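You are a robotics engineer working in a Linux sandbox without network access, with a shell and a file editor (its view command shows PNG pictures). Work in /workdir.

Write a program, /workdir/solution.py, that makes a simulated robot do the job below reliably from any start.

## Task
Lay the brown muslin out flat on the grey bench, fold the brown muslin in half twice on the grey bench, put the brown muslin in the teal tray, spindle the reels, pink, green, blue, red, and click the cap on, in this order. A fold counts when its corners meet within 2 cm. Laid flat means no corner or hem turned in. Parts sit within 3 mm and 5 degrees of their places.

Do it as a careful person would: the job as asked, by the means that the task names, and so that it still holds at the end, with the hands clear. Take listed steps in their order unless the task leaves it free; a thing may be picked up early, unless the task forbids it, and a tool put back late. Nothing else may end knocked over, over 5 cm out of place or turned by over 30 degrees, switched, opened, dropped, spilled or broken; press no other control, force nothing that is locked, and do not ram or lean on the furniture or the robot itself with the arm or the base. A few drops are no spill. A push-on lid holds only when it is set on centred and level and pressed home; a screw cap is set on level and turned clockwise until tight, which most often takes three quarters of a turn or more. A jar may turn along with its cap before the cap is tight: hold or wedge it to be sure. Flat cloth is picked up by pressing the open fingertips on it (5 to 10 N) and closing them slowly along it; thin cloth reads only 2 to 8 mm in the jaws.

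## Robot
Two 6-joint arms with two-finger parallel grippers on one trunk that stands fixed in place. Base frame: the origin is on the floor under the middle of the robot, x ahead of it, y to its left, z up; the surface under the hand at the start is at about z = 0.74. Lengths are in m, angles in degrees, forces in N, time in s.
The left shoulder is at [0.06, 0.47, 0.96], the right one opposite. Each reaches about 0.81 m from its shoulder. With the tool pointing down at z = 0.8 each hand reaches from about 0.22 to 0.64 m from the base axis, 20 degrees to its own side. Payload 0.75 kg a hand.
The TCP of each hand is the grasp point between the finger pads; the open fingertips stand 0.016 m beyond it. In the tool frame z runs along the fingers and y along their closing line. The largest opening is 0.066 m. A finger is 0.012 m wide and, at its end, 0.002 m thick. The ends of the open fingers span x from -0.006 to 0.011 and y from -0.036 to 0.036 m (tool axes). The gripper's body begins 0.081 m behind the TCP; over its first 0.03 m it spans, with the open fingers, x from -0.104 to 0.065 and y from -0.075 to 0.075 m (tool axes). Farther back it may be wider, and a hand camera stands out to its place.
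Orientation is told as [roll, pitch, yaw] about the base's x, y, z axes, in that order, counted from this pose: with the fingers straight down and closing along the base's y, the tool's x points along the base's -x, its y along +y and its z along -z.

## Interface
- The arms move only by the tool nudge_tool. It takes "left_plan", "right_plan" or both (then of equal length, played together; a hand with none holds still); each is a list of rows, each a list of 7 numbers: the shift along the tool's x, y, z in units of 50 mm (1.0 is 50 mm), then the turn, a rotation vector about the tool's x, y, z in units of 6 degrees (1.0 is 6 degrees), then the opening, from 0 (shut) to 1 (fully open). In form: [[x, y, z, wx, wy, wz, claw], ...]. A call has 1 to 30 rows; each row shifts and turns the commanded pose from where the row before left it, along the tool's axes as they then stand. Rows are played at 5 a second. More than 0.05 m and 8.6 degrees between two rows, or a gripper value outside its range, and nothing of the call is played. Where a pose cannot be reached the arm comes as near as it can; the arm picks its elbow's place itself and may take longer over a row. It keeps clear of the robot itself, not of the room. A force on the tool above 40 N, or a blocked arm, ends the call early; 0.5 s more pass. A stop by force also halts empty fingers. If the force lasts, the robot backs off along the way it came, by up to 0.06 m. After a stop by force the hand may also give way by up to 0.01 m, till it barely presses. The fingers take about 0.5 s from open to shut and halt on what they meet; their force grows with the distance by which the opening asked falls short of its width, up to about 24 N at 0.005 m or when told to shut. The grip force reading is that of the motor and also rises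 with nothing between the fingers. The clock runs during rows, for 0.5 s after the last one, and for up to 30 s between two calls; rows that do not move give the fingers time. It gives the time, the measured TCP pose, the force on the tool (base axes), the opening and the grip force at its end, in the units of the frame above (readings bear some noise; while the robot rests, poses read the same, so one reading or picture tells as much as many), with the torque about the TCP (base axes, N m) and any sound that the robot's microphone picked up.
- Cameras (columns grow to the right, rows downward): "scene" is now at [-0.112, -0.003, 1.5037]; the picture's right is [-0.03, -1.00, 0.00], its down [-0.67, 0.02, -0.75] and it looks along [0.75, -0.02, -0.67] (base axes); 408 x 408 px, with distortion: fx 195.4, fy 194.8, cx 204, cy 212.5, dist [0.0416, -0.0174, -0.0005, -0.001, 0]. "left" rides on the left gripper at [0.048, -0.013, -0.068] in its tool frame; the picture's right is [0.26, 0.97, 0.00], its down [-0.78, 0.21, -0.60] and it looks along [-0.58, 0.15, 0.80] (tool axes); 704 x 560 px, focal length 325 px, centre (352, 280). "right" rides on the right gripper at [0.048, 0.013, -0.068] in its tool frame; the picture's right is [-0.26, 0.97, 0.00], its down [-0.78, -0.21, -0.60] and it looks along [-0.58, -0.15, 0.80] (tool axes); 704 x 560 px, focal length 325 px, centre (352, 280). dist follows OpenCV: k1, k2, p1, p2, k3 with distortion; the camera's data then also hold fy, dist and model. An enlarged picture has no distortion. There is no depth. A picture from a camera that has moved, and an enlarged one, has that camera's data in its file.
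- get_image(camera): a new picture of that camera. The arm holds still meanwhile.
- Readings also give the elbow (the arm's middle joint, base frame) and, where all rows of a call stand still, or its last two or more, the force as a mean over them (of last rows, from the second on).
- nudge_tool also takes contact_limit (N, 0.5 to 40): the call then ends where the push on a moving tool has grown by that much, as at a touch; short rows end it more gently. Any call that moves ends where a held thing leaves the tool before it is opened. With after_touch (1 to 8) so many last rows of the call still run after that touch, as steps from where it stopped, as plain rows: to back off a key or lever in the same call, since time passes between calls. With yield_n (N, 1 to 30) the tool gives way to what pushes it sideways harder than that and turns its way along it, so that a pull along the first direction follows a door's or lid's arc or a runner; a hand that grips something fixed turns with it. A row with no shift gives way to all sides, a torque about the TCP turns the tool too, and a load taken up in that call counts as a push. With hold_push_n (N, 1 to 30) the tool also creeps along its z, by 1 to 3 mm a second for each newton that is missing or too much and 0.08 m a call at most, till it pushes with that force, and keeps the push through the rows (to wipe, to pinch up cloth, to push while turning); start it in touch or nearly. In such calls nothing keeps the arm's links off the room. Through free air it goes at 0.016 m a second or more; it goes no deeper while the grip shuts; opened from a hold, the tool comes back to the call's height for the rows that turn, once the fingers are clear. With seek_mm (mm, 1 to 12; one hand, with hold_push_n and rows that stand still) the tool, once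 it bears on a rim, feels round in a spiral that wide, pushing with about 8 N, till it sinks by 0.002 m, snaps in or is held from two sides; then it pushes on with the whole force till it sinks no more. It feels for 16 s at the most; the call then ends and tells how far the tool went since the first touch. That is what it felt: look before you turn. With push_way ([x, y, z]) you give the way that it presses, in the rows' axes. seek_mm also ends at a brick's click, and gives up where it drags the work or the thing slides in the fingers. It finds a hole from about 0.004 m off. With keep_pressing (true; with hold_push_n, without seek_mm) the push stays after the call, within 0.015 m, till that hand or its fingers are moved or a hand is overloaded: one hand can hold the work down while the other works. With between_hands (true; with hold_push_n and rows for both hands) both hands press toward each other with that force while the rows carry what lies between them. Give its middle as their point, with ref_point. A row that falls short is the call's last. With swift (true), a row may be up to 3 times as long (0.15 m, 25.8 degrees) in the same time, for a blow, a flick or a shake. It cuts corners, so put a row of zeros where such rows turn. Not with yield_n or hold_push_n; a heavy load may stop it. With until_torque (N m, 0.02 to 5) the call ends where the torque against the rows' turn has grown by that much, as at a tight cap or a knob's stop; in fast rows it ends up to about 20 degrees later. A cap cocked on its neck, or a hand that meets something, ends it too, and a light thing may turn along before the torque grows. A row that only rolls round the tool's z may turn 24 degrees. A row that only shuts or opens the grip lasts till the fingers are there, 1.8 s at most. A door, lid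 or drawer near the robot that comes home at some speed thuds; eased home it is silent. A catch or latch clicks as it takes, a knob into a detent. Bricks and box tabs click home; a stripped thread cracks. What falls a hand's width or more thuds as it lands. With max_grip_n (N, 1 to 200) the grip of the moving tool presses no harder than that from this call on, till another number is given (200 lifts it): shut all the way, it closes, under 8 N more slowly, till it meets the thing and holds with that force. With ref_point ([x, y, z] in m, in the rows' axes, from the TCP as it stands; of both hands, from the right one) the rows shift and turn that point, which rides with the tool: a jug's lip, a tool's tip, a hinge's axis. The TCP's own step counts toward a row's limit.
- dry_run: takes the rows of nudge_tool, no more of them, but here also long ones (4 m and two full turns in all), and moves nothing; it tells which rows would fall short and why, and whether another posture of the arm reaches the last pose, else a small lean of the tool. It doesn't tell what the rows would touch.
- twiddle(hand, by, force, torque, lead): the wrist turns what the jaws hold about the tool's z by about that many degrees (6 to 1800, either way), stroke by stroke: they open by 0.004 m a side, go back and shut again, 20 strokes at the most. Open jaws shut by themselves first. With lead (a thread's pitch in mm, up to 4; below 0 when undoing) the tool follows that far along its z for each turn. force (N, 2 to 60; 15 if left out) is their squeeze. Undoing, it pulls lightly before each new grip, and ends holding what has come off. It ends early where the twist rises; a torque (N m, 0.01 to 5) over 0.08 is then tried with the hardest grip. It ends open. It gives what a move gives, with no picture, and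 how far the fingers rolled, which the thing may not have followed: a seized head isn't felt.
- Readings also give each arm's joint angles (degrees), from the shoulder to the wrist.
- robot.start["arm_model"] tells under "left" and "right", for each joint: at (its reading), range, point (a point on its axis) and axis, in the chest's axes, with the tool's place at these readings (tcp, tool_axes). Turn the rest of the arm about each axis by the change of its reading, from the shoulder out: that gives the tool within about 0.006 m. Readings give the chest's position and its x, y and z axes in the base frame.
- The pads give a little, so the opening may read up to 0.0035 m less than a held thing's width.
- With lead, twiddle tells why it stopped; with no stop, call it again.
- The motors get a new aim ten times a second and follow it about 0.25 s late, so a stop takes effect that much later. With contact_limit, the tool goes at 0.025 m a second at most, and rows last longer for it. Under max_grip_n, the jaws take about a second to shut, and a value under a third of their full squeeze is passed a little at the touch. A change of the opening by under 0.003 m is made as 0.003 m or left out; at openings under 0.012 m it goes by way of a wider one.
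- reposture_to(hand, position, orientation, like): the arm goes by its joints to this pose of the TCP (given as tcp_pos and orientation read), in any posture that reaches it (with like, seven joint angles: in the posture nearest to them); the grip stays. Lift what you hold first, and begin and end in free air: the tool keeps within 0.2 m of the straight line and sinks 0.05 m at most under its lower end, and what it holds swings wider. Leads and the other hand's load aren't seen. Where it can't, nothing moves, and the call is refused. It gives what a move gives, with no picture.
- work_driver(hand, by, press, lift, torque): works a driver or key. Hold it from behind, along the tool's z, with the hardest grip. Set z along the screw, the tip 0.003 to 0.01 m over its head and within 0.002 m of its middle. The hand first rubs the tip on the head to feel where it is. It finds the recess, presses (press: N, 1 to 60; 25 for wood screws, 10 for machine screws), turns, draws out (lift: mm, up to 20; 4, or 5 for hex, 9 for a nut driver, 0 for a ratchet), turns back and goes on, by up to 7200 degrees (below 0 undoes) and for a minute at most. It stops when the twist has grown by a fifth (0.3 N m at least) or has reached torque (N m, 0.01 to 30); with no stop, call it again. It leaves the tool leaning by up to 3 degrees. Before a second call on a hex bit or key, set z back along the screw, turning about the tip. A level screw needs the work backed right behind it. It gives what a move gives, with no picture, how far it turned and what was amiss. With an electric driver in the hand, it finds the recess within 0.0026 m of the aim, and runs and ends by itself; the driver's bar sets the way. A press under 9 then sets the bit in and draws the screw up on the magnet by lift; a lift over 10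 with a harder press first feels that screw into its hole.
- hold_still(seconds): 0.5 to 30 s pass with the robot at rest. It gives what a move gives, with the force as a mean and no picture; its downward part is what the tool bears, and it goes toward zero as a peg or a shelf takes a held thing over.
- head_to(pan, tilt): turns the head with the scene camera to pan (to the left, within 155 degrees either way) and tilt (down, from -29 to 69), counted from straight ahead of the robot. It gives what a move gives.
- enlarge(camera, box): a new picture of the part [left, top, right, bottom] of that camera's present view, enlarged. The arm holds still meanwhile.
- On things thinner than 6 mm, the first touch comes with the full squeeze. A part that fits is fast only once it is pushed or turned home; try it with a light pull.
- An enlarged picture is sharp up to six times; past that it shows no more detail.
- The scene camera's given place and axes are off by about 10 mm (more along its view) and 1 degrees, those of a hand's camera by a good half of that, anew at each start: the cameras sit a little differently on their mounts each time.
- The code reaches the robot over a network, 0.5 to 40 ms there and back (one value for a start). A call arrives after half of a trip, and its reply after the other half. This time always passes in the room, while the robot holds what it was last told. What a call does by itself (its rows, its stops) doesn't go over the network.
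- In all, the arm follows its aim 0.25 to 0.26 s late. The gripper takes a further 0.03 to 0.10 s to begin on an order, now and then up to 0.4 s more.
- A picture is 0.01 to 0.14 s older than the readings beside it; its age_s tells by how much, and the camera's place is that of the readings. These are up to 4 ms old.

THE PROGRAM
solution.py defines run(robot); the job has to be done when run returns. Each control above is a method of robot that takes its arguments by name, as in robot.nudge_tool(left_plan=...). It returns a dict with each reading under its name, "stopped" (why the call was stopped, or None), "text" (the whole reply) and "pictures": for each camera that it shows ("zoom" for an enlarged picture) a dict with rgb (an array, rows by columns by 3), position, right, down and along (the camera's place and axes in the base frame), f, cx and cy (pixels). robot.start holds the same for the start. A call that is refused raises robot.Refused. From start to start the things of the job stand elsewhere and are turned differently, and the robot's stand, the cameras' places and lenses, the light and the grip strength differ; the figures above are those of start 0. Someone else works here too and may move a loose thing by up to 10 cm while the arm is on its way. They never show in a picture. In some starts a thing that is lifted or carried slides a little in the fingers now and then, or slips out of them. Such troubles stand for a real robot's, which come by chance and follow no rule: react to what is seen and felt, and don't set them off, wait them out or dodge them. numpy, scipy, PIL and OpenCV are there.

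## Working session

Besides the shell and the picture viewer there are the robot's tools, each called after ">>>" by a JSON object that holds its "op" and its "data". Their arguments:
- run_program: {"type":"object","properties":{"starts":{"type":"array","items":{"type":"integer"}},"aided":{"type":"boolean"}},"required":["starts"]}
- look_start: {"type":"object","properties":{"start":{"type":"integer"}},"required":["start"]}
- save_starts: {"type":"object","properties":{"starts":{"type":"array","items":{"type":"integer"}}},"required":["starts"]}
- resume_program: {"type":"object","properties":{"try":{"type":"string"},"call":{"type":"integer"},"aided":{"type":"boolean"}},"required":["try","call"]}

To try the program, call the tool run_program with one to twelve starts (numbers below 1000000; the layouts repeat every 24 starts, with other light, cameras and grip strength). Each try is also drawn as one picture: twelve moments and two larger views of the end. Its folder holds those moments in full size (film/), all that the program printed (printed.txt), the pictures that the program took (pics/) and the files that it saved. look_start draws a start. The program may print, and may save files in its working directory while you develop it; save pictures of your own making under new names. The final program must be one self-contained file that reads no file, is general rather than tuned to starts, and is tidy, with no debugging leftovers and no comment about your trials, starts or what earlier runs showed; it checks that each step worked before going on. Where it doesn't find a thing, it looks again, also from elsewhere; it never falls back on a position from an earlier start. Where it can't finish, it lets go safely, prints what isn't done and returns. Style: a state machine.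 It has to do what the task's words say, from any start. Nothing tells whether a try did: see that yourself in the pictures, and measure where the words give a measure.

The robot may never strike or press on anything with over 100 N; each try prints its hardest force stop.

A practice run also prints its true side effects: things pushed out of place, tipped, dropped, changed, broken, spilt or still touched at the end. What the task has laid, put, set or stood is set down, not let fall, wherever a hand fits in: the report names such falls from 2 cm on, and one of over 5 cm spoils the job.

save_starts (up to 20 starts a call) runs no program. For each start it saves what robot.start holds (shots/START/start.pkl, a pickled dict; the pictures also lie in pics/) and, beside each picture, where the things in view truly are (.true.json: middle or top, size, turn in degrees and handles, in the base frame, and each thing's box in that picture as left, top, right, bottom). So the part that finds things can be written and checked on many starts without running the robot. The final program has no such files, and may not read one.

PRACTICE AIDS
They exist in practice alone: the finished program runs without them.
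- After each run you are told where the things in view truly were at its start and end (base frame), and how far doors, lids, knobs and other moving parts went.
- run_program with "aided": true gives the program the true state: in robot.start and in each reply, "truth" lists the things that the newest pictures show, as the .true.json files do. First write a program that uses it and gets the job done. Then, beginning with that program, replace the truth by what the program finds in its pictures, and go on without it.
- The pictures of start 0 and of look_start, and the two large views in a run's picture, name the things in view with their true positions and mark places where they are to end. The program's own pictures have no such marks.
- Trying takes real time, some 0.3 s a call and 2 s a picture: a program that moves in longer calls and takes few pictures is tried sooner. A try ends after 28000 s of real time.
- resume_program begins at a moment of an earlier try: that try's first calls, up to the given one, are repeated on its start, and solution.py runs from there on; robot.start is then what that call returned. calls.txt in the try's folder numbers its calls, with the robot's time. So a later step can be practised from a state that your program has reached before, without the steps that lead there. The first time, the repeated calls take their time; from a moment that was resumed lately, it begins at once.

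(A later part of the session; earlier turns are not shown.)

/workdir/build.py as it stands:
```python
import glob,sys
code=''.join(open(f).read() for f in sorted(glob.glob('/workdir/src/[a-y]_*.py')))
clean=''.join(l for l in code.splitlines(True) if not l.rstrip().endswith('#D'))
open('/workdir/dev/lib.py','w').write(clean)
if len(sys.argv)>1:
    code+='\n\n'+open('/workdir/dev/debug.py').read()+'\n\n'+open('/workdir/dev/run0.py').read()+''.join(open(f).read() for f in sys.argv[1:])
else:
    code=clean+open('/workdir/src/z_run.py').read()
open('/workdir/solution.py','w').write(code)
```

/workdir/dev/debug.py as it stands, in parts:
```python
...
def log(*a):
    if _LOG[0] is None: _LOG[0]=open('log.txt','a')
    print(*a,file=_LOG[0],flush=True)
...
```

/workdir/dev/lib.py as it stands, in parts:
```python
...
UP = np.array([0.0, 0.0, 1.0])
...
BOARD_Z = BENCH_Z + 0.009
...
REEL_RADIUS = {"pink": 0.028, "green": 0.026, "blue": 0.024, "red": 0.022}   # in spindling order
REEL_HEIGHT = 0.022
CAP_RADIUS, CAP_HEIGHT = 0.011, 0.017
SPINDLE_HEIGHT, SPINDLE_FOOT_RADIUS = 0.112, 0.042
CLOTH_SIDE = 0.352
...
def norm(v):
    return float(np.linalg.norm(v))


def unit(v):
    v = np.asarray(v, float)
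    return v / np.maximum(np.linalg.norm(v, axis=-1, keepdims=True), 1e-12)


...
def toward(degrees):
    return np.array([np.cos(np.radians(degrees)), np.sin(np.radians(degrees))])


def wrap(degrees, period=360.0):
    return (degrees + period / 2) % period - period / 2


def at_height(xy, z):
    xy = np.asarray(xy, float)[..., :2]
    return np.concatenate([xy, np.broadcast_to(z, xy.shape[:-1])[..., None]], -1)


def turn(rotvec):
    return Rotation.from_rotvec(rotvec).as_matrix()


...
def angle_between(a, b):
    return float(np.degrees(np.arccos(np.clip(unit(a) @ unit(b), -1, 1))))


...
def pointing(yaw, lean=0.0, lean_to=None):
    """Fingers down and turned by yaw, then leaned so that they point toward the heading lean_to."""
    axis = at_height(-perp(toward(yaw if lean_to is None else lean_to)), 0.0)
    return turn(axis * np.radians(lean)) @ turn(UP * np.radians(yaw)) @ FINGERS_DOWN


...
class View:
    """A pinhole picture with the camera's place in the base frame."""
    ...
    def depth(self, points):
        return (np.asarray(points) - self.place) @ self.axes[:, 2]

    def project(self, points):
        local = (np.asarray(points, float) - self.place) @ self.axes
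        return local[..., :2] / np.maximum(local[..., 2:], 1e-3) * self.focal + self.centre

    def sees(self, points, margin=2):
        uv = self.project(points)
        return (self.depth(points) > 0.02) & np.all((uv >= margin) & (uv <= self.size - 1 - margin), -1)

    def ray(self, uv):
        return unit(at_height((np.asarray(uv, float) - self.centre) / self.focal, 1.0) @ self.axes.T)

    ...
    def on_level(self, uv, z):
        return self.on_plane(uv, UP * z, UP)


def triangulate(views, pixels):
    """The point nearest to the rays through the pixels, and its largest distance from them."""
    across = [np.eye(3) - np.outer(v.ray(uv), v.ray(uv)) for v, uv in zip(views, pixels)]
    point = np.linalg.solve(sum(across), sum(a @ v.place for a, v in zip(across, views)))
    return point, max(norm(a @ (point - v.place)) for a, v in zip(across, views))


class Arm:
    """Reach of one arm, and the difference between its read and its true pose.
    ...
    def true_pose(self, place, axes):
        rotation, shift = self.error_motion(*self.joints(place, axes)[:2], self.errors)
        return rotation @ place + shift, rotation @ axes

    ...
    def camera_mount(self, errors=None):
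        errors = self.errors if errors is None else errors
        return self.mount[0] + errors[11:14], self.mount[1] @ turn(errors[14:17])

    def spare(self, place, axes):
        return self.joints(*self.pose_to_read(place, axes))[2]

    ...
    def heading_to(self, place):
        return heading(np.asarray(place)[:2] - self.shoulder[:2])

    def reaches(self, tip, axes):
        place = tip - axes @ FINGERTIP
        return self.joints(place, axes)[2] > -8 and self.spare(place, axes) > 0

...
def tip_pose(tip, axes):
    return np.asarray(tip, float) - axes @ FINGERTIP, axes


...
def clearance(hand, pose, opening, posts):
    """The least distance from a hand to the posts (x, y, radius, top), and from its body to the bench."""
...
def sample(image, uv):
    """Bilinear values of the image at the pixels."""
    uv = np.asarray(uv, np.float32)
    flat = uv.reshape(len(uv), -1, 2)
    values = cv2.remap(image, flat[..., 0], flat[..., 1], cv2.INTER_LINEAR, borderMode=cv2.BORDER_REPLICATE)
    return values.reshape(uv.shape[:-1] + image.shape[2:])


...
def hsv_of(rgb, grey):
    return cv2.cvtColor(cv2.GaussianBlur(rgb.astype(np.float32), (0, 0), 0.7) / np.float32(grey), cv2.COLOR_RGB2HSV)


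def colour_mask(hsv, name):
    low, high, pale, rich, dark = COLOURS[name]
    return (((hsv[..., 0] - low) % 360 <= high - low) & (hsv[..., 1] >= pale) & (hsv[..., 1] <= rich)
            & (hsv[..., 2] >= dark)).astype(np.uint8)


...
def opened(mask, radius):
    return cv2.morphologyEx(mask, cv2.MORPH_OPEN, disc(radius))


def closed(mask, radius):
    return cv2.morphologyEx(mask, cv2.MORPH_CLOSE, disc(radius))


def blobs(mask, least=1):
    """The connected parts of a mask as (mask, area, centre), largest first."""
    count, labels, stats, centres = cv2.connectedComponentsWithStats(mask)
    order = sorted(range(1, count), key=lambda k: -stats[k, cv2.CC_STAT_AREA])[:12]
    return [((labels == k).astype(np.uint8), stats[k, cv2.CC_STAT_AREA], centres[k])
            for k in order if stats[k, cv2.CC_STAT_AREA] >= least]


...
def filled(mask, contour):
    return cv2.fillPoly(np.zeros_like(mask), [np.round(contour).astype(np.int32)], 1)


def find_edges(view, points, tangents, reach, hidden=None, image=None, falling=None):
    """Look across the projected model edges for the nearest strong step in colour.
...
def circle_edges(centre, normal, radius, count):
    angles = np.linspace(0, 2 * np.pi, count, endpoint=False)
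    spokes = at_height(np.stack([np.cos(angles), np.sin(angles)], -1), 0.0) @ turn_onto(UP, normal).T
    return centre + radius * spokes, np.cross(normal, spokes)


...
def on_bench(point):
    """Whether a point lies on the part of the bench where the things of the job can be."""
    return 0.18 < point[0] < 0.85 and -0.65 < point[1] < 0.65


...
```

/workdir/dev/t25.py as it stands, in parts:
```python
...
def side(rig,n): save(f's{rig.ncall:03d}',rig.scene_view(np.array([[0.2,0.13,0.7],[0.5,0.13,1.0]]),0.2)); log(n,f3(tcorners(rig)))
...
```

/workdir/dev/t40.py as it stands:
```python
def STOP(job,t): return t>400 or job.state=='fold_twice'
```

View /workdir/view/a.png

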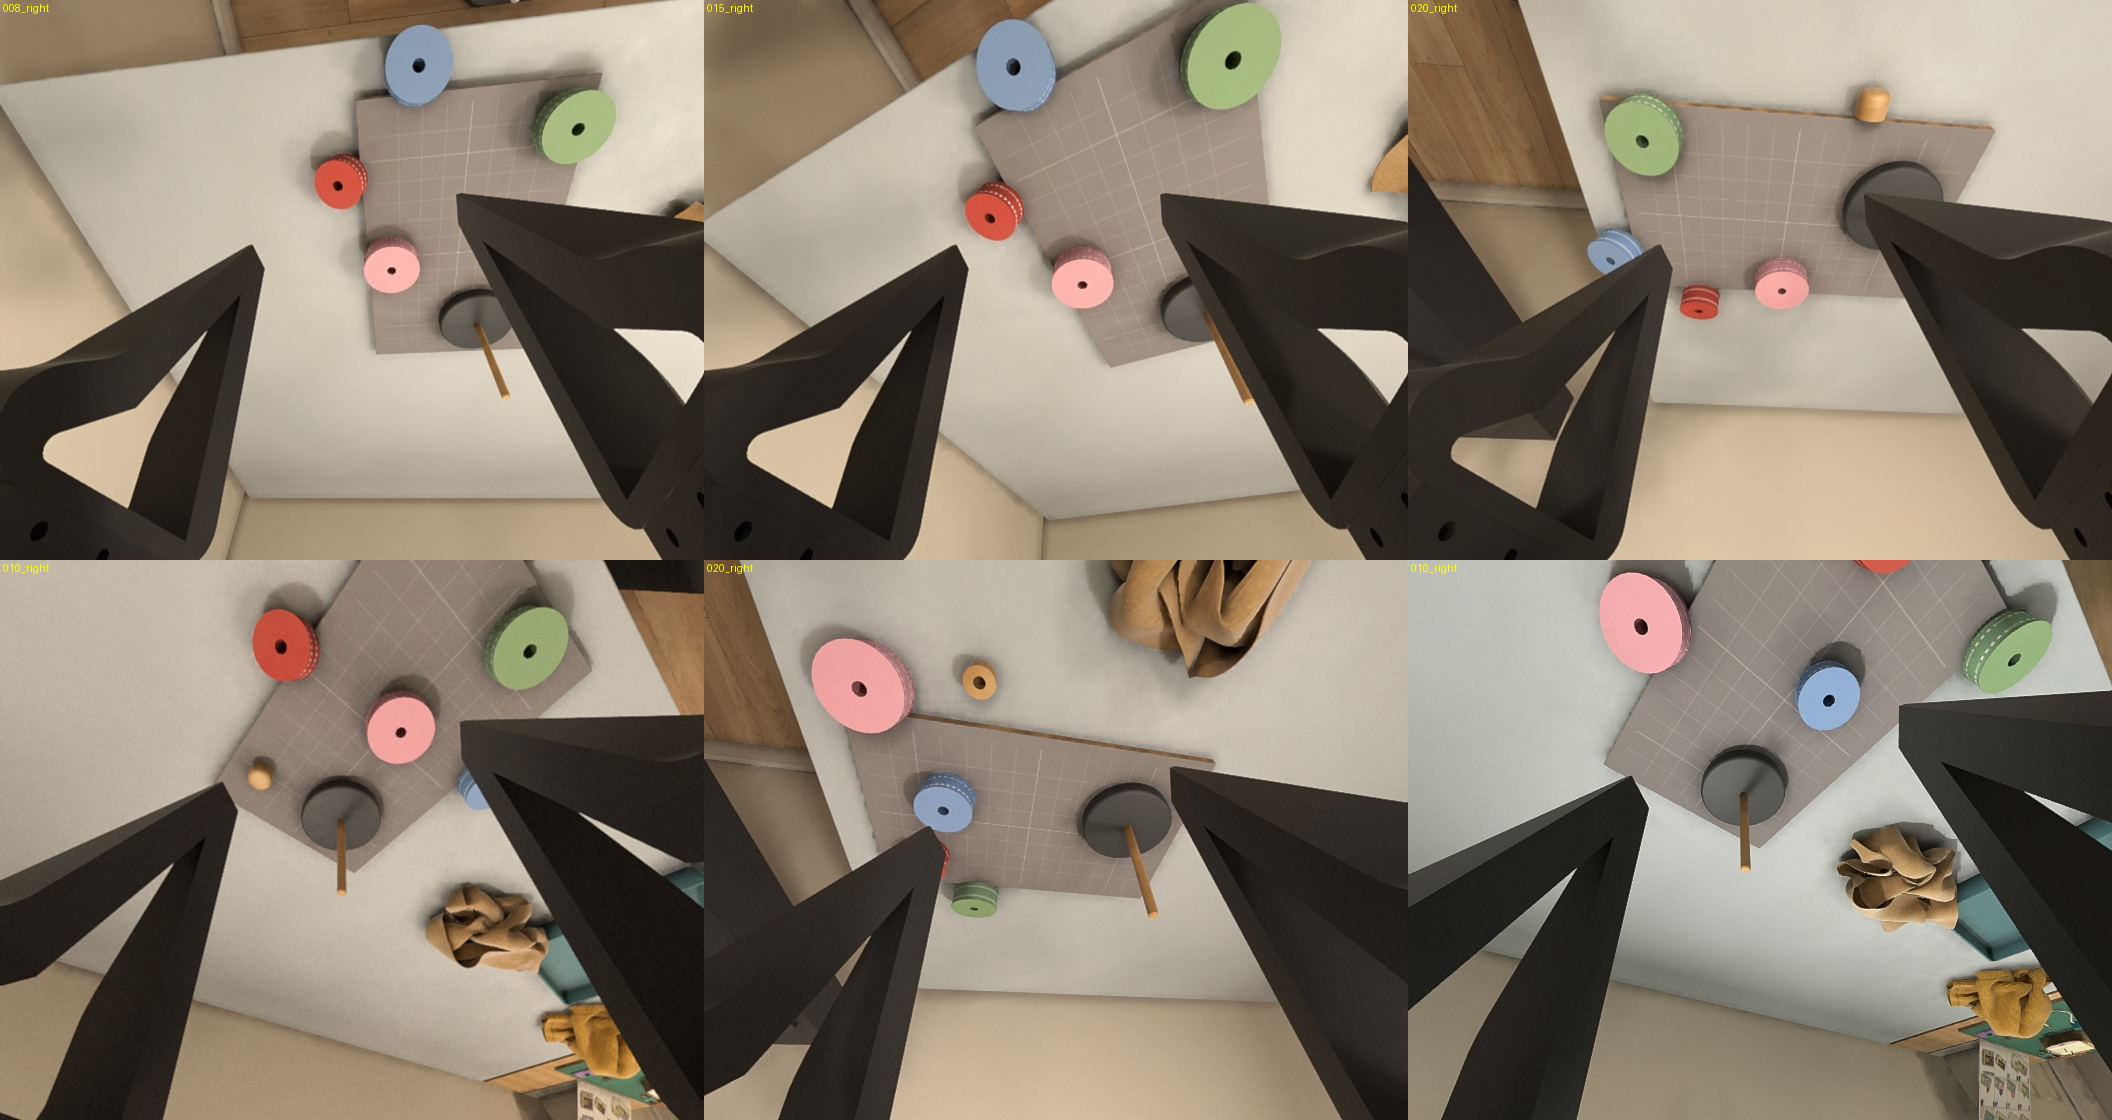

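```bash
cd /workdir && cat runs/113_start1/pics/008_right.json; echo; cat dev/fake.py | head -40; ls runs | tr '\n' ' '; df -h /workdir | tail -1; python - <<'EOF'
import cv2,numpy as np
c=[('1/pics/020_right',465,105),('1/pics/022_right',0,0),('3/pics/010_right',260,213),('12/pics/020_right',275,122),('3/pics/010_right',341,320),('12/pics/020_right',445,345)]
o=[]
for f,x,y in c:
    if not x: continue
    im=cv2.imread(f'/workdir/runs/113_start{f}.png'); o.append(cv2.resize(im[y-30:y+30,x-30:x+30],None,fx=6,fy=6,interpolation=cv2.INTER_CUBIC))
cv2.imwrite('/workdir/view/a.png',np.hstack(o))
EOF
```

```text
{"position": [0.29, -0.3518, 1.0377], "right": [0.0853, 0.9963, -0.0031], "down": [0.7981, -0.0664, 0.5989], "along": [0.5966, -0.0536, -0.8008], "f": 324.6, "cx": 352.0, "cy": 280.0, "age_s": 0.027}
import sys; sys.path.insert(0,'/workdir/dev')
from sheet import *
import lib
class Fake:
    def __init__(s,n):
        s.start=pickle.load(open(f'/workdir/shots/{n}/start.pkl','rb')); s.pose={h:read_pose(s.start,h) for h in HANDS}; s.w={h:0.066 for h in HANDS}; s.t=0; s.trace=[]; s.thick=0.002
    def nudge_tool(s,left_plan=None,right_plan=None,**k):
        plans={h:p for h,p in (('left',left_plan),('right',right_plan)) if p}
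        for i in range(len(next(iter(plans.values())))):
            for h,p in plans.items():
                r=np.array(p[i]); a,R=s.pose[h]
                assert norm(r[:3])<=1.0 and norm(r[3:6])*6<=8.6,(h,r)
                s.pose[h]=(a+R@r[:3]*0.05,R@turn(np.radians(r[3:6]*6))); s.w[h]=max(r[6]*0.066,s.thick)
            s.t+=0.2; s.trace.append(dict(s.pose))
        s.t+=0.5; out={'stopped':None,'time_s':s.t}
        for h in HANDS:
            out[h+'_tcp_pos']=s.pose[h][0]; out[h+'_orientation']=Rotation.from_matrix(s.pose[h][1]@FINGERS_DOWN.T).as_euler('xyz',degrees=True); out[h+'_opening']=s.w[h]
        return out
def slim(h):
    q=np.r_[hand_points(h,0.03)]; q=q[~(((q[:,0]<-0.045)|(q[:,0]>0.04))&(np.abs(q[:,1])>0.036))]; q[np.abs(q[:,1])>0.07,1]*=1.2; return q
def report(name,rig):
    f=rig.robot; tr=f.trace; f.trace=[]
    sp={h:min((rig.arms[h].joints(*p[h])[2],i) for i,p in enumerate(tr)) for h in HANDS}
    def gap(p):
        a,b=[p[h][0]+slim(h)@p[h][1].T for h in HANDS]; return np.linalg.norm(a[:,None]-b[None],axis=-1).min()
    g=min((gap(p),i) for i,p in enumerate(tr))
    print(name,'t',round(f.t),'rows',len(tr),'spare',{h:(round(float(v[0]),1),np.round(tr[v[1]][h][0],2).tolist()) for h,v in sp.items()},'maxlean',[round(max(lean_of(p[h][1]) for p in tr)) for h in HANDS],'gap',round(g[0],3),g[1]); f.t=0
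def fakesheet(corners,front):
    class V: grey=np.array([180,180,180.]); 
    ch=Chart((front-0.002,-0.45),(0.95,0.7),0.0015); im=np.full(ch.shape+(3,),180,np.uint8)
    cv2.fillPoly(im,[np.round(ch.to_cells(np.array(corners))).astype(np.int32)],(170,130,80)); V.rgb=im; ch.draw=lambda v,i,z:i
    return Sheet(V,ch,np.array([0.45,0.1]),0.004)
def rect(x0,x1,y0,y1,front): return fakesheet([(x0,y0),(x1,y0),(x1,y1),(x0,y1)],front)
if __name__=='__main__':
  for front,right in ((0.28,-0.1),(0.23,-0.05)):
    rig=Rig(Fake(14)); rig.move(PARKED); rig.robot.trace=[]
    m=Muslin(rig,front,right,[]); m.aim=lambda h,g,b,e:g; x,y=m.place
    def go(name,fn,*sheets):
        q=list(sheets); m.see=lambda:q.pop(0) if len(q)>1 else q[0]
        try: fn()
003_start1 004_start0 005_start0 006_start0 006_start2 006_start3 006_start4 007_start0 007_start13 007_start15 007_start19 007_start2 007_start3 007_start4 007_start5 008_start12 008_start15 008_start2 008_start3 008_start4 008_start7 009_start12 009_start2 009_start22 009_start4 009_start7 009_start9 010_start12 010_start4 010_start9 011_start4 011_start9 012_start4 013_start4 014_start0 014_start1 014_start14 014_start17 014_start4 014_start9 015_start14 016_start14 017_start14 018_start14 019_start14 020_start14 021_start14 022_start14 023_start14 024_start14 025_start14 026_start14 027_start14 028_start14 029_start14 030_start14 031_start14 032_start14 033_start14 034_start14 035_start14 036_start14 037_start14 038_start14 039_start14 040_start14 041_start14 042_start14 043_start14 044_start14 045_start14 046_start14 047_start14 048_start14 049_start14 050_start14 051_start14 052_start14 053_start14 054_start14 055_start14 056_start14 057_start14 058_start14 059_start14 060_start14 061_start14 062_start14 063_start14 063_start3 064_start14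 065_start20 065_start5 066_start14 067_start14 068_start14 069_start14 070_start14 071_start14 072_start14 073_start14 074_start14 075_start14 076_start14 077_start14 078_start14 079_start14 080_start14 081_start14 082_start14 083_start14 084_start14 085_start14 086_start14 087_start14 088_start14 089_start14 090_start14 091_start14 092_start14 093_start14 094_start14 095_start14 096_start14 097_start14 098_start14 099_start14 100_start14 101_start14 102_start14 103_start14 104_start14 105_start14 106_start14 107_start14 108_start14 109_start14 110_start0 110_start1 110_start12 110_start2 110_start20 110_start3 110_start5 110_start7 111_start1 112_start1 113_start0 113_start1 113_start12 113_start2 113_start3 113_start7 /dev/vda        252G  6.0G   76G   8% /
```

View /workdir/view/a.png

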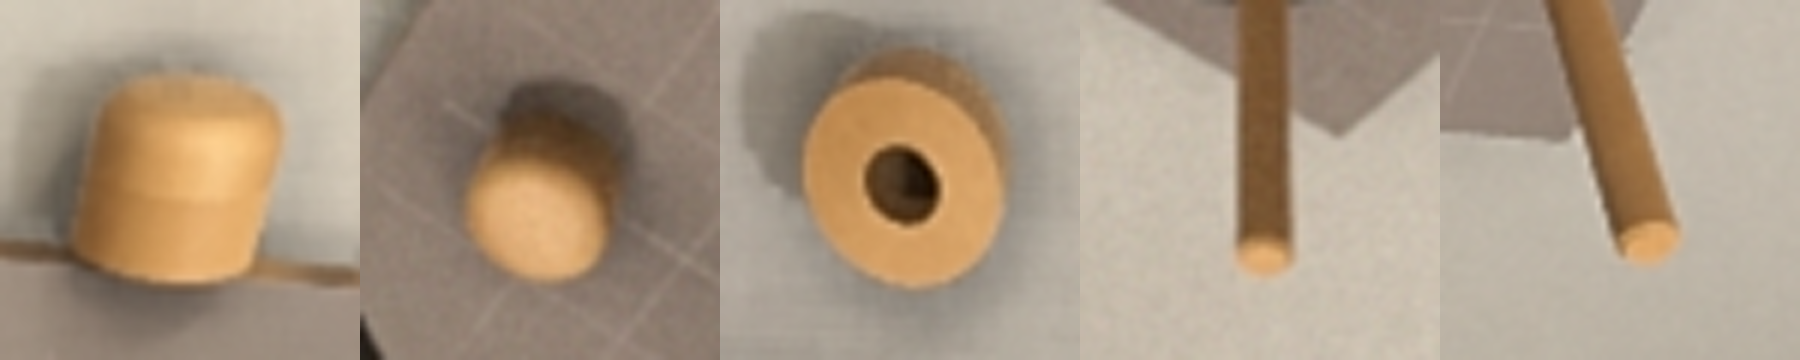

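```bash
cd /workdir && cat > src/f_parts.py <<'EOF'


# ---------------------------------------------------------------- seeing the round parts

# A part that is round about its axis. Its outline and the sharp circles on its ends are given as (height, radius).
Part = namedtuple("Part", "colour radius height rims circles")
Lie = namedtuple("Lie", "centre axis")


def reel(colour, radius, half=REEL_HEIGHT / 2):
    rims = (-half, radius), (half, radius)
    return Part(colour, radius, REEL_HEIGHT, rims, rims + ((-half, REEL_BORE), (half, REEL_BORE)))


PARTS = {colour: reel(colour, radius) for colour, radius in REEL_RADIUS.items()}
PARTS["cap"] = Part("brown", CAP_RADIUS, CAP_HEIGHT, ((-0.0085, CAP_RADIUS), (0.0045, CAP_RADIUS), (0.0074, 0.0098), (0.0085, 0.007)),
                    ((-0.0085, CAP_RADIUS), (-0.0085, CAP_BORE)))
ROD_END = Part("brown", ROD_RADIUS, 0.02, ((-0.01, ROD_RADIUS), (0.01, ROD_RADIUS)), ((0.01, ROD_RADIUS),))
# How far a fit may stray from its first guess, as shifts and turns: on the bench, in the jaws (tool axes), and upright.
LOOSE = np.r_[0.02, 0.02, 0.01, np.radians([15, 15, 15])]
GRIPPED = np.r_[0.01, 0.001, 0.01, np.radians([1, 10, 1])]
UPRIGHT = np.r_[0.01, 0.01, 0.003, np.radians([0.1, 0.1, 0.1])]


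def circles_of(lie, circles, count):
    points, tangents = zip(*(circle_edges(lie.centre + height * lie.axis, lie.axis, radius, count) for height, radius in circles))
    return np.concatenate(points), np.concatenate(tangents)


def silhouette(view, part, lie, count=48):
    """Points of the part along its outline in that view, and the outline's directions there."""
    points = circles_of(lie, part.rims, 48)[0]
    hull = cv2.convexHull(np.float32(view.project(points)), clockwise=True, returnPoints=False)[:, 0]
    points = points[np.r_[hull, hull[0]]]
    run = np.r_[0, np.cumsum(np.linalg.norm(np.diff(view.project(points), axis=0), axis=1))]
    before, here, after = (np.stack([np.interp((np.arange(count) + shift) % count, run / run[-1] * count, points[:, k])
                                     for k in range(3)], -1) for shift in (-0.3, 0.0, 0.3))
    return here, unit(after - before)


def facing(view, lie, height):
    """How squarely the camera faces the end of a part at that height; below 0 it faces the other end."""
    return np.sign(height) * lie.axis @ unit(view.place - lie.centre - height * lie.axis)


def part_mask(view, part):
    return closed(opened(colour_mask(hsv_of(view.rgb, view.grey), part.colour), 1), 2)


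def guess_part(view, part, near, hidden=0):
    """The pixel in the middle of the patch that has the part's colour and size, and its rough place; or None."""
    mask = part_mask(view, part) & (hidden == 0)
    for contour in cv2.findContours(mask, cv2.RETR_EXTERNAL, cv2.CHAIN_APPROX_SIMPLE)[0]:
        cv2.fillPoly(mask, [contour], 1)
    finds = []
    for _, area, centre in blobs(opened(mask, int(np.clip(0.45 * part.radius * view.focal[0] / view.depth(near), 1, 9))), 20):
        spot = view.on_level(centre, BOARD_Z + part.height / 2 - 0.002)
        if view.ray(centre)[2] < -0.3 and on_bench(spot):
            share = area / cv2.contourArea(np.float32(view.project(silhouette(view, part, Lie(spot, UP))[0])))
            if 0.45 < share < 1.7:
                finds.append((abs(np.log(share)) + 2 * norm(spot - near), centre, spot))
    return min(finds, key=lambda find: find[0])[1:] if finds else None


def fit_part(views, part, guess, spread, axes=np.eye(3), reaches=(0.008, 0.004, 0.002)):
    """How the part lies, by its edges in the views, and what share of them agree in the view where fewest do."""
    masks = [cv2.GaussianBlur(np.float32(part_mask(view, part)), (0, 0), 1.0) for view in views]

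    def moved(points, x):
        return guess.centre + axes @ x[:3] + (points - guess.centre) @ turn(axes @ x[3:]).T

    x, lie = np.zeros(6), guess
    for reach in (*reaches, None, None):
        seen = []
        for view, mask in zip(views, masks):
            points, tangents = silhouette(view, part, lie)
            if reach:
                pixels = max(reach * view.focal[0] / view.depth(lie.centre), 3)
                uv, across, found = find_edges(view, points, tangents, pixels, None, mask, np.ones(len(points), bool))
            else:
                circles = [circle for circle in part.circles if facing(view, lie, circle[0]) > 0.3]
                if circles:
                    points, tangents = (np.concatenate(pair) for pair in zip((points, tangents), circles_of(lie, circles, 24)))
                uv, across, found = find_edges(view, points, tangents, 3)
            seen.append((view, guess.centre + (points - lie.centre) @ turn(axes @ x[3:]), uv, across, found))

        def misses(x):
            return [np.sum((view.project(moved(points, x)) - uv) * across, 1)[found] for view, points, uv, across, found in seen]

        scale = 0.6 + 400 * (reach or 0.0)
        x = least_squares(lambda x: np.r_[np.arcsinh(np.concatenate(misses(x)) / scale), x / spread], x, x_scale=spread,
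                          max_nfev=10).x
        lie = Lie(guess.centre + axes @ x[:3], turn(axes @ x[3:]) @ guess.axis)
    return lie, min(np.sum(np.abs(miss) < 1.3) / len(found) for miss, (*_, found) in zip(misses(x), seen))


def overlap(views, part, lie):
    """How well the part's outline matches the patch of its colour, from 0 to 1."""
    shares = []
    for view in views:
        mask, edge = part_mask(view, part), view.project(silhouette(view, part, lie)[0])
        inside, around = (filled(mask, edge.mean(0) + grow * (edge - edge.mean(0))) for grow in (1.0, 1.4))
        shares.append(np.sum(inside & mask) / max(np.sum(inside | (mask & around)), 1))
    return np.mean(shares)


def shows_hole(view, part, lie):
    """Whether the end of the part that faces the camera has a hole in it."""
    height = part.height / 2 * np.sign(facing(view, lie, 1e-6))
    grey = np.float32(view.rgb).mean(2)
    middle, ring = (sample(grey, view.project(circles_of(lie, [(height, r) for r in radii], 16)[0])[:, None])
                    for radii in ((0.0008, 0.0018), (0.006,)))
    return np.median(middle) < 0.72 * np.median(ring)


def find_lie(views, part, centre):
    """How a part lies whose middle is about there: on one of its ends or on its side."""
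    ways = [UP] + [at_height(toward(yaw), 0.0) for yaw in range(0, 180, 30)]
    likely = sorted(ways, key=lambda way: -overlap(views, part, Lie(centre, way)))[:2]
    fits = [fit_part(views, part, Lie(centre, sense * way), LOOSE) for way in likely for sense in (1, -1)[:1 + (part is PARTS["cap"])]]
    return max(fits, key=lambda fit: fit[1] + 3 * overlap(views, part, fit[0]))
EOF
sed -i 's/^REEL_HEIGHT = 0.022/REEL_HEIGHT, REEL_BORE = 0.022, 0.0047/; s/^CAP_RADIUS, CAP_HEIGHT = 0.011, 0.017/CAP_RADIUS, CAP_HEIGHT, CAP_BORE = 0.011, 0.017, 0.004/; s/^SPINDLE_HEIGHT, SPINDLE_FOOT_RADIUS = 0.112, 0.042/SPINDLE_HEIGHT, ROD_RADIUS = 0.112, 0.0035\nSPINDLE_FOOT_HEIGHT, SPINDLE_FOOT_RADIUS = 0.012, 0.042/' src/a_geometry.py && python build.py dev/t40.py && cat > dev/sv.py <<'EOF'
# calibrated survey views of a run
import sys,pickle,glob,json,os,time,numpy as np,cv2
exec(open('/workdir/dev/lib.py').read())
def f3(v,n=3): return np.round(np.asarray(v,float),n).tolist()
class U(pickle.Unpickler):
    def persistent_load(s,n): return globals()[n]
def load(d,k=0):
    state,T=U(open(sorted(glob.glob(d+'/ck_*.pkl'))[k],'rb')).load(); rig=state['rig']; views=[]
    for f in sorted(glob.glob(d+'/pics/0[0-2]*_right.json'))[1:]:
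        p=json.load(open(f)); p['rgb']=cv2.imread(f[:-4]+'png')[...,::-1].copy(); v=View(p); arm=rig.arms['right']
        axes=v.axes@arm.mount[1].T; place=v.place-axes@arm.mount[0]; place,axes=arm.true_pose(place,axes)
        o,m=arm.camera_mount(); v=v.moved(place+axes@o,axes@m); v.grey=rig.grey['right']; views.append(v)
    return state,T,views
def gauge(state,T,p):
    B=np.array(T['small project board']['centre']); b=state['board']
    return (np.asarray(p,float)-B)@turn(UP*np.radians(wrap(b[2],180))).T+np.r_[b[:2],B[2]]
def draw(v,part,lie,half=60,k=3):
    c=np.round(v.project(lie.centre)).astype(int); im=cv2.copyMakeBorder(v.rgb[...,::-1],400,400,400,400,0)
    c=np.clip(c,-300,[1000,850]); im=cv2.resize(im[c[1]+400-half:c[1]+400+half,c[0]+400-half:c[0]+400+half],None,fx=k,fy=k,interpolation=cv2.INTER_CUBIC)
    pts=[silhouette(v,part,lie)[0]]; cs=[x for x in part.circles if facing(v,lie,x[0])>0.2]
    if cs: pts.append(circles_of(lie,cs,24)[0])
    for p in (v.project(np.concatenate(pts))-c+half+0.5)*k-0.5: cv2.circle(im,tuple(int(round(a)) for a in p),1,(255,0,0),-1)
    return im
EOF
cat > /tmp/p1.py <<'EOF'
exec(open('/workdir/dev/sv.py').read())
rows=[]
for d in sys.argv[1:]:
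    state,T,views=load(d); row=[]
    for name,part in PARTS.items():
        t=T.get('wooden end cap' if name=='cap' else name+' lace reel')
        if not t: continue
        tr=gauge(state,T,t['centre'])
        gs=[(v,guess_part(v,part,at_height(state['board'],0.76))) for v in views]
        wrong=[f3(g[1]) for v,g in gs if g and norm(g[1]-tr)>0.02]
        good=sorted([(v,g) for v,g in gs if g and norm(g[1]-tr)<0.02],key=lambda a:a[0].depth(tr))
        if len(good)<2: print(d,name,'few',len(good),wrong); row+= [np.zeros((240,240,3),np.uint8)]*2; continue
        b=next((g for g in good[1:] if angle_between(g[0].place-tr,good[0][0].place-tr)>25),good[1]); use=[good[0],b]
        t0=time.time(); lie,ag=find_lie([u[0] for u in use],part,triangulate([u[0] for u in use],[u[1][0] for u in use])[0])
        print(d[-7:],name,len(good),'wrong',wrong,'err',f3((lie.centre-tr)*1000,1),'tilt',round(angle_between(lie.axis,UP)),t['tilt'],'ag',f3(ag,2),f3(overlap([u[0] for u in use],part,lie),2),[(f3(facing(u[0],lie,1e-6),2),bool(shows_hole(u[0],part,lie))) for u in use] if name=='cap' else '',round(time.time()-t0,1))
        row+=[draw(u[0],part,lie,*((30,4) if name=='cap' else (60,2))) for u in use]
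    tr=gauge(state,T,T['reel spindle']['centre'])+UP*0.046
    use=[v for v in views if v.sees(tr,30) and part_mask(v,ROD_END)[tuple(np.round(v.project(tr)[::-1]).astype(int))]][:2]
    lie,ag=fit_part(use,ROD_END,Lie(at_height(state['spindle'],0.851),UP),UPRIGHT,reaches=(0.014,0.008,0.004,0.002))
    print('   rod',len(use),f3((lie.centre-tr)*1000,1),f3(ag,2),'guess',f3((state['spindle']-tr[:2])*1000,0)); row.append(draw(use[0],ROD_END,lie,30,4))
    rows.append(np.hstack(row+[np.zeros((240,240,3),np.uint8)]*(11-len(row))))
cv2.imwrite('/workdir/view/a.png',np.vstack(rows))
EOF
export OMP_NUM_THREADS=1; python /tmp/p1.py runs/113_start{0,1,2,3,7,12}
```

```text
_start0 pink 8 wrong [] err [1.5, -1.1, -2.1] tilt 1 0 ag 0.75 0.92  0.3
_start0 green 6 wrong [] err [-0.4, 1.5, -0.7] tilt 10 12 ag 0.51 0.95  0.3
_start0 blue 8 wrong [] err [2.0, 0.4, -1.9] tilt 2 0 ag 0.97 0.96  0.4
_start0 red 5 wrong [] err [-0.4, -1.2, -3.4] tilt 14 15 ag 0.77 0.95  0.3
_start0 cap 7 wrong [[0.613, -0.278, 0.756]] err [3.6, -0.3, -0.9] tilt 3 0 ag 0.83 0.91 [(0.87, False), (0.65, False)] 0.5
   rod 2 [2.6, 0.2, -2.1] 0.9 guess [-10.0, 2.0]
_start1 pink 7 wrong [] err [-1.8, -0.2, 2.9] tilt 2 0 ag 0.91 0.95  0.3
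_start1 green 7 wrong [] err [-0.9, -1.0, 2.4] tilt 1 0 ag 0.85 0.95  0.3
_start1 blue 7 wrong [] err [-1.8, -0.6, 2.0] tilt 11 14 ag 0.84 0.95  0.3
_start1 red 8 wrong [] err [-1.3, 0.2, 1.9] tilt 14 14 ag 0.95 0.9  0.3
_start1 cap 6 wrong [[0.439, -0.064, 0.756], [0.473, -0.094, 0.756]] err [-2.6, -1.9, 3.8] tilt 88 87 ag 0.92 0.85 [(0.33, False), (0.17, False)] 0.5
   rod 2 [-2.5, -1.5, 1.1] 0.74 guess [-8.0, 2.0]
_start2 pink 7 wrong [] err [1.2, -0.8, -0.9] tilt 12 12 ag 0.8 0.86  0.4
_start2 green 5 wrong [] err [-0.6, 0.7, -0.5] tilt 14 15 ag 0.48 0.95  0.3
_start2 blue 8 wrong [] err [1.1, 0.2, -1.1] tilt 1 0 ag 0.9 0.95  0.3
_start2 red 6 wrong [] err [0.0, -0.7, -1.4] tilt 2 0 ag 0.49 0.93  0.3
_start2 cap 6 wrong [[0.539, -0.162, 0.756]] err [2.2, -0.8, -1.6] tilt 94 92 ag 0.98 0.85 [(0.22, False), (0.61, False)] 0.6
   rod 2 [0.6, -0.6, -0.2] 0.9 guess [-10.0, 1.0]
_start3 pink 8 wrong [] err [0.6, 0.5, 0.2] tilt 0 0 ag 0.78 0.92  0.3
_start3 green 6 wrong [] err [0.3, 0.0, 0.5] tilt 5 0 ag 0.7 0.96  0.4
_start3 blue 6 wrong [] err [-0.8, 0.9, 0.0] tilt 16 15 ag 0.75 0.88  0.4
_start3 red 7 wrong [] err [0.3, -0.5, 0.1] tilt 19 19 ag 0.91 0.91  0.4
_start3 cap 8 wrong [] err [1.6, 0.6, 0.1] tilt 2 0 ag 0.81 0.92 [(0.97, False), (0.68, False)] 0.5
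   rod 2 [0.5, -0.2, -0.4] 0.94 guess [-10.0, -0.0]
_start7 pink 8 wrong [] err [0.1, -1.5, 0.6] tilt 4 0 ag 0.78 0.92  0.3
_start7 green 5 wrong [] err [0.9, 0.1, -0.1] tilt 9 12 ag 0.41 0.96  0.3
_start7 blue 6 wrong [] err [-0.2, -1.3, 0.5] tilt 2 0 ag 0.86 0.93  0.4
_start7 red 3 wrong [] err [2.1, -3.0, 1.6] tilt 82 17 ag 0.33 0.86  0.4
_start7 cap 6 wrong [[0.551, -0.179, 0.756]] err [1.1, 0.5, -0.4] tilt 3 0 ag 0.79 0.89 [(0.99, False), (0.82, False)] 0.5
   rod 2 [-0.3, -0.4, -2.1] 0.79 guess [-10.0, 1.0]
start12 pink 6 wrong [] err [-1.8, -0.3, 2.4] tilt 10 11 ag 0.24 0.96  0.4
start12 green 7 wrong [] err [-0.8, 0.7, 2.2] tilt 11 12 ag 0.73 0.94  0.4
start12 blue 8 wrong [] err [-0.5, -0.4, 3.0] tilt 1 0 ag 0.79 0.93  0.3
start12 red 7 wrong [] err [-0.6, 0.1, 2.9] tilt 2 0 ag 0.72 0.91  0.3
start12 cap 7 wrong [[0.38, 0.049, 0.756]] err [-1.4, -0.5, 5.8] tilt 2 180 ag 0.94 0.89 [(0.88, True), (0.94, True)] 0.5
   rod 2 [-1.5, -0.6, 1.7] 0.92 guess [-10.0, 1.0]
```

View /workdir/view/a.png

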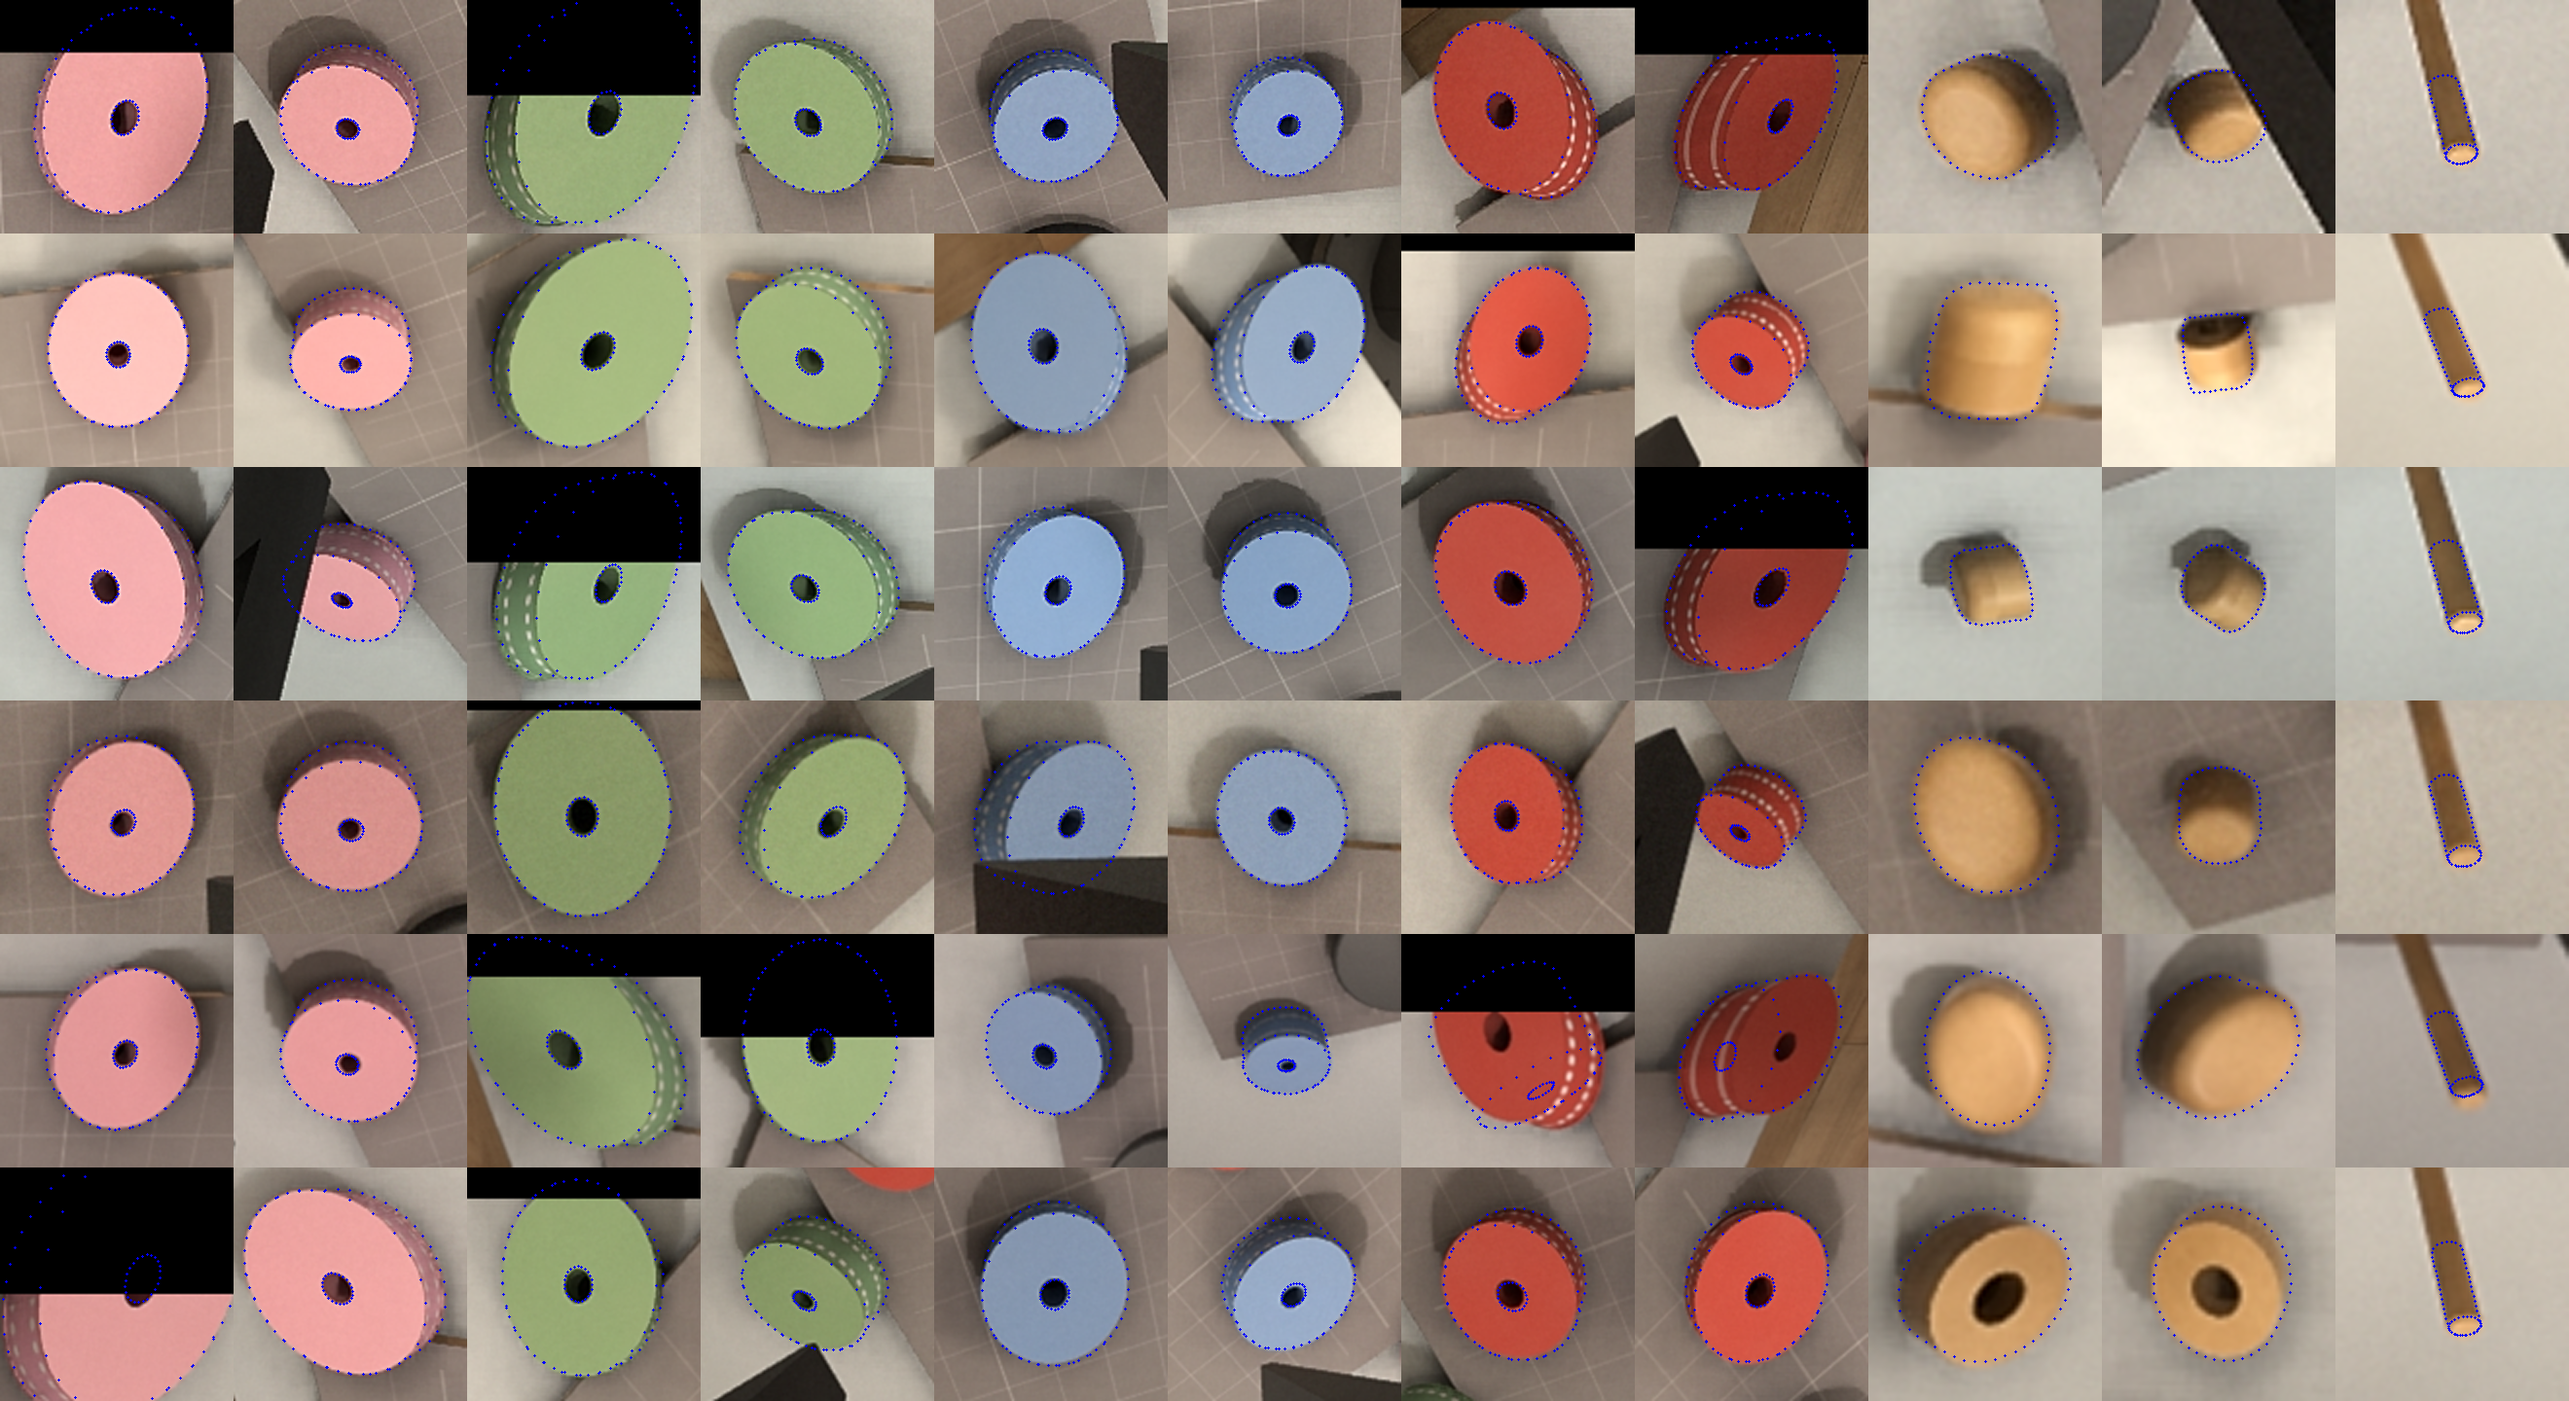

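```bash
cd /workdir && cat > /tmp/p2.py <<'EOF'
exec(open('/workdir/dev/lib.py').read())
import pickle
s=pickle.load(open('/workdir/shots/0/start.pkl','rb')); arm=Arm('right',s); print(arm.hand,arm.upper,arm.fore,arm.shoulder,arm.mount[0])
for front,right in ((0.28,-0.1),(0.23,-0.05)):
    for dx,dy in ((0.12,0.03),(0.12,-0.02),(0.1,-0.17),(0.17,-0.2),(0.12,0.1)):
        p=np.array([front+dx,right+dy,0.745]); h=arm.heading_to(p)
        print(p,round(h),[t for t in range(-120,121,15) if all(arm.reaches(p+UP*u,pointing(h+t,l)) for l in (-33,0,42) for u in (0,0.06))])
    sp=np.array([front+0.28,right-0.145,0.861]); h=arm.heading_to(sp)
    print([[round(arm.spare(at_height(sp[:2]+d*toward(h),z),pointing(h))) for d in (-0.04,0,0.025,0.04)] for z in (0.78,0.87,0.9,0.92)])
print([(l,round(clearance('right',tip_pose([0.4,0,0.744],pointing(0,l)),0.02,()),3)) for l in (-40,-35,-30,-25,30,35,40,45,50)])
EOF
export OMP_NUM_THREADS=1; python /tmp/p2.py; grep -o "sound[^;]*" -m3 runs/113_start0/printed.txt runs/113_start0/calls.txt | head; python -c "
import pickle; s=pickle.load(open('/workdir/shots/0/start.pkl','rb')); print(list(s))"; head -5 runs/113_start0/calls.txt
```

```text
0.19971895253080013 0.3058806793506253 0.3000283486605891 [ 0.06 -0.47  0.96] [ 0.04621281  0.01292225 -0.0682091 ]
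[ 0.4   -0.07   0.745] 50 [-105, -90, -75, 75, 90, 105]
[ 0.4   -0.12   0.745] 46 [-120, -105, -90, -75, -60, -45, 45, 60, 75, 90, 105, 120]
[ 0.38  -0.27   0.745] 32 [-120, -105, -90, -75, -60, -45, 45, 60, 75, 90, 105, 120]
[ 0.45  -0.3    0.745] 24 [-120, -105, -90, -75, -60, -45, 45, 60, 75, 90, 105, 120]
[0.4   0.    0.745] 54 []
[[9, 9, 9, 5], [9, 9, 6, 0], [9, 9, 4, -5], [9, 9, 2, -9]]
[ 0.35  -0.02   0.745] 57 [-90, -75, 75, 90]
[ 0.35  -0.07   0.745] 54 [-120, -105, -90, -75, -60, -45, 45, 60, 75, 90, 105, 120]
[ 0.33  -0.22   0.745] 43 [-120, -105, -90, -75, -60, -45, 45, 60, 75, 90, 105, 120]
[ 0.4   -0.25   0.745] 33 [-120, -105, -90, -75, -60, -45, 45, 60, 75, 90, 105, 120]
[0.35  0.05  0.745] 61 []
[[9, 9, 9, 9], [9, 9, 9, 8], [9, 9, 9, 6], [9, 9, 9, 4]]
[(-40, np.float64(0.009)), (-35, np.float64(0.021)), (-30, np.float64(0.033)), (-25, np.float64(0.046)), (30, np.float64(0.031)), (35, np.float64(0.022)), (40, np.float64(0.014)), (45, np.float64(0.006)), (50, np.float64(-0.003))]
['stopped', 'text', 'time_s', 'left_tcp_pos', 'left_orientation', 'left_contact_force', 'left_torque', 'left_opening', 'left_grip_force', 'left_joint angles', 'left_elbow', 'right_tcp_pos', 'right_orientation', 'right_contact_force', 'right_torque', 'right_opening', 'right_grip_force', 'right_joint angles', 'right_elbow', 'chest position', 'chest axes', 'head pan, tilt', 'pictures', 'arm_model']
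1 1.1 s head_to
2 4.7 s nudge_tool
3 4.8 s get_image
4 4.8 s enlarge
5 5.0 s enlarge
```

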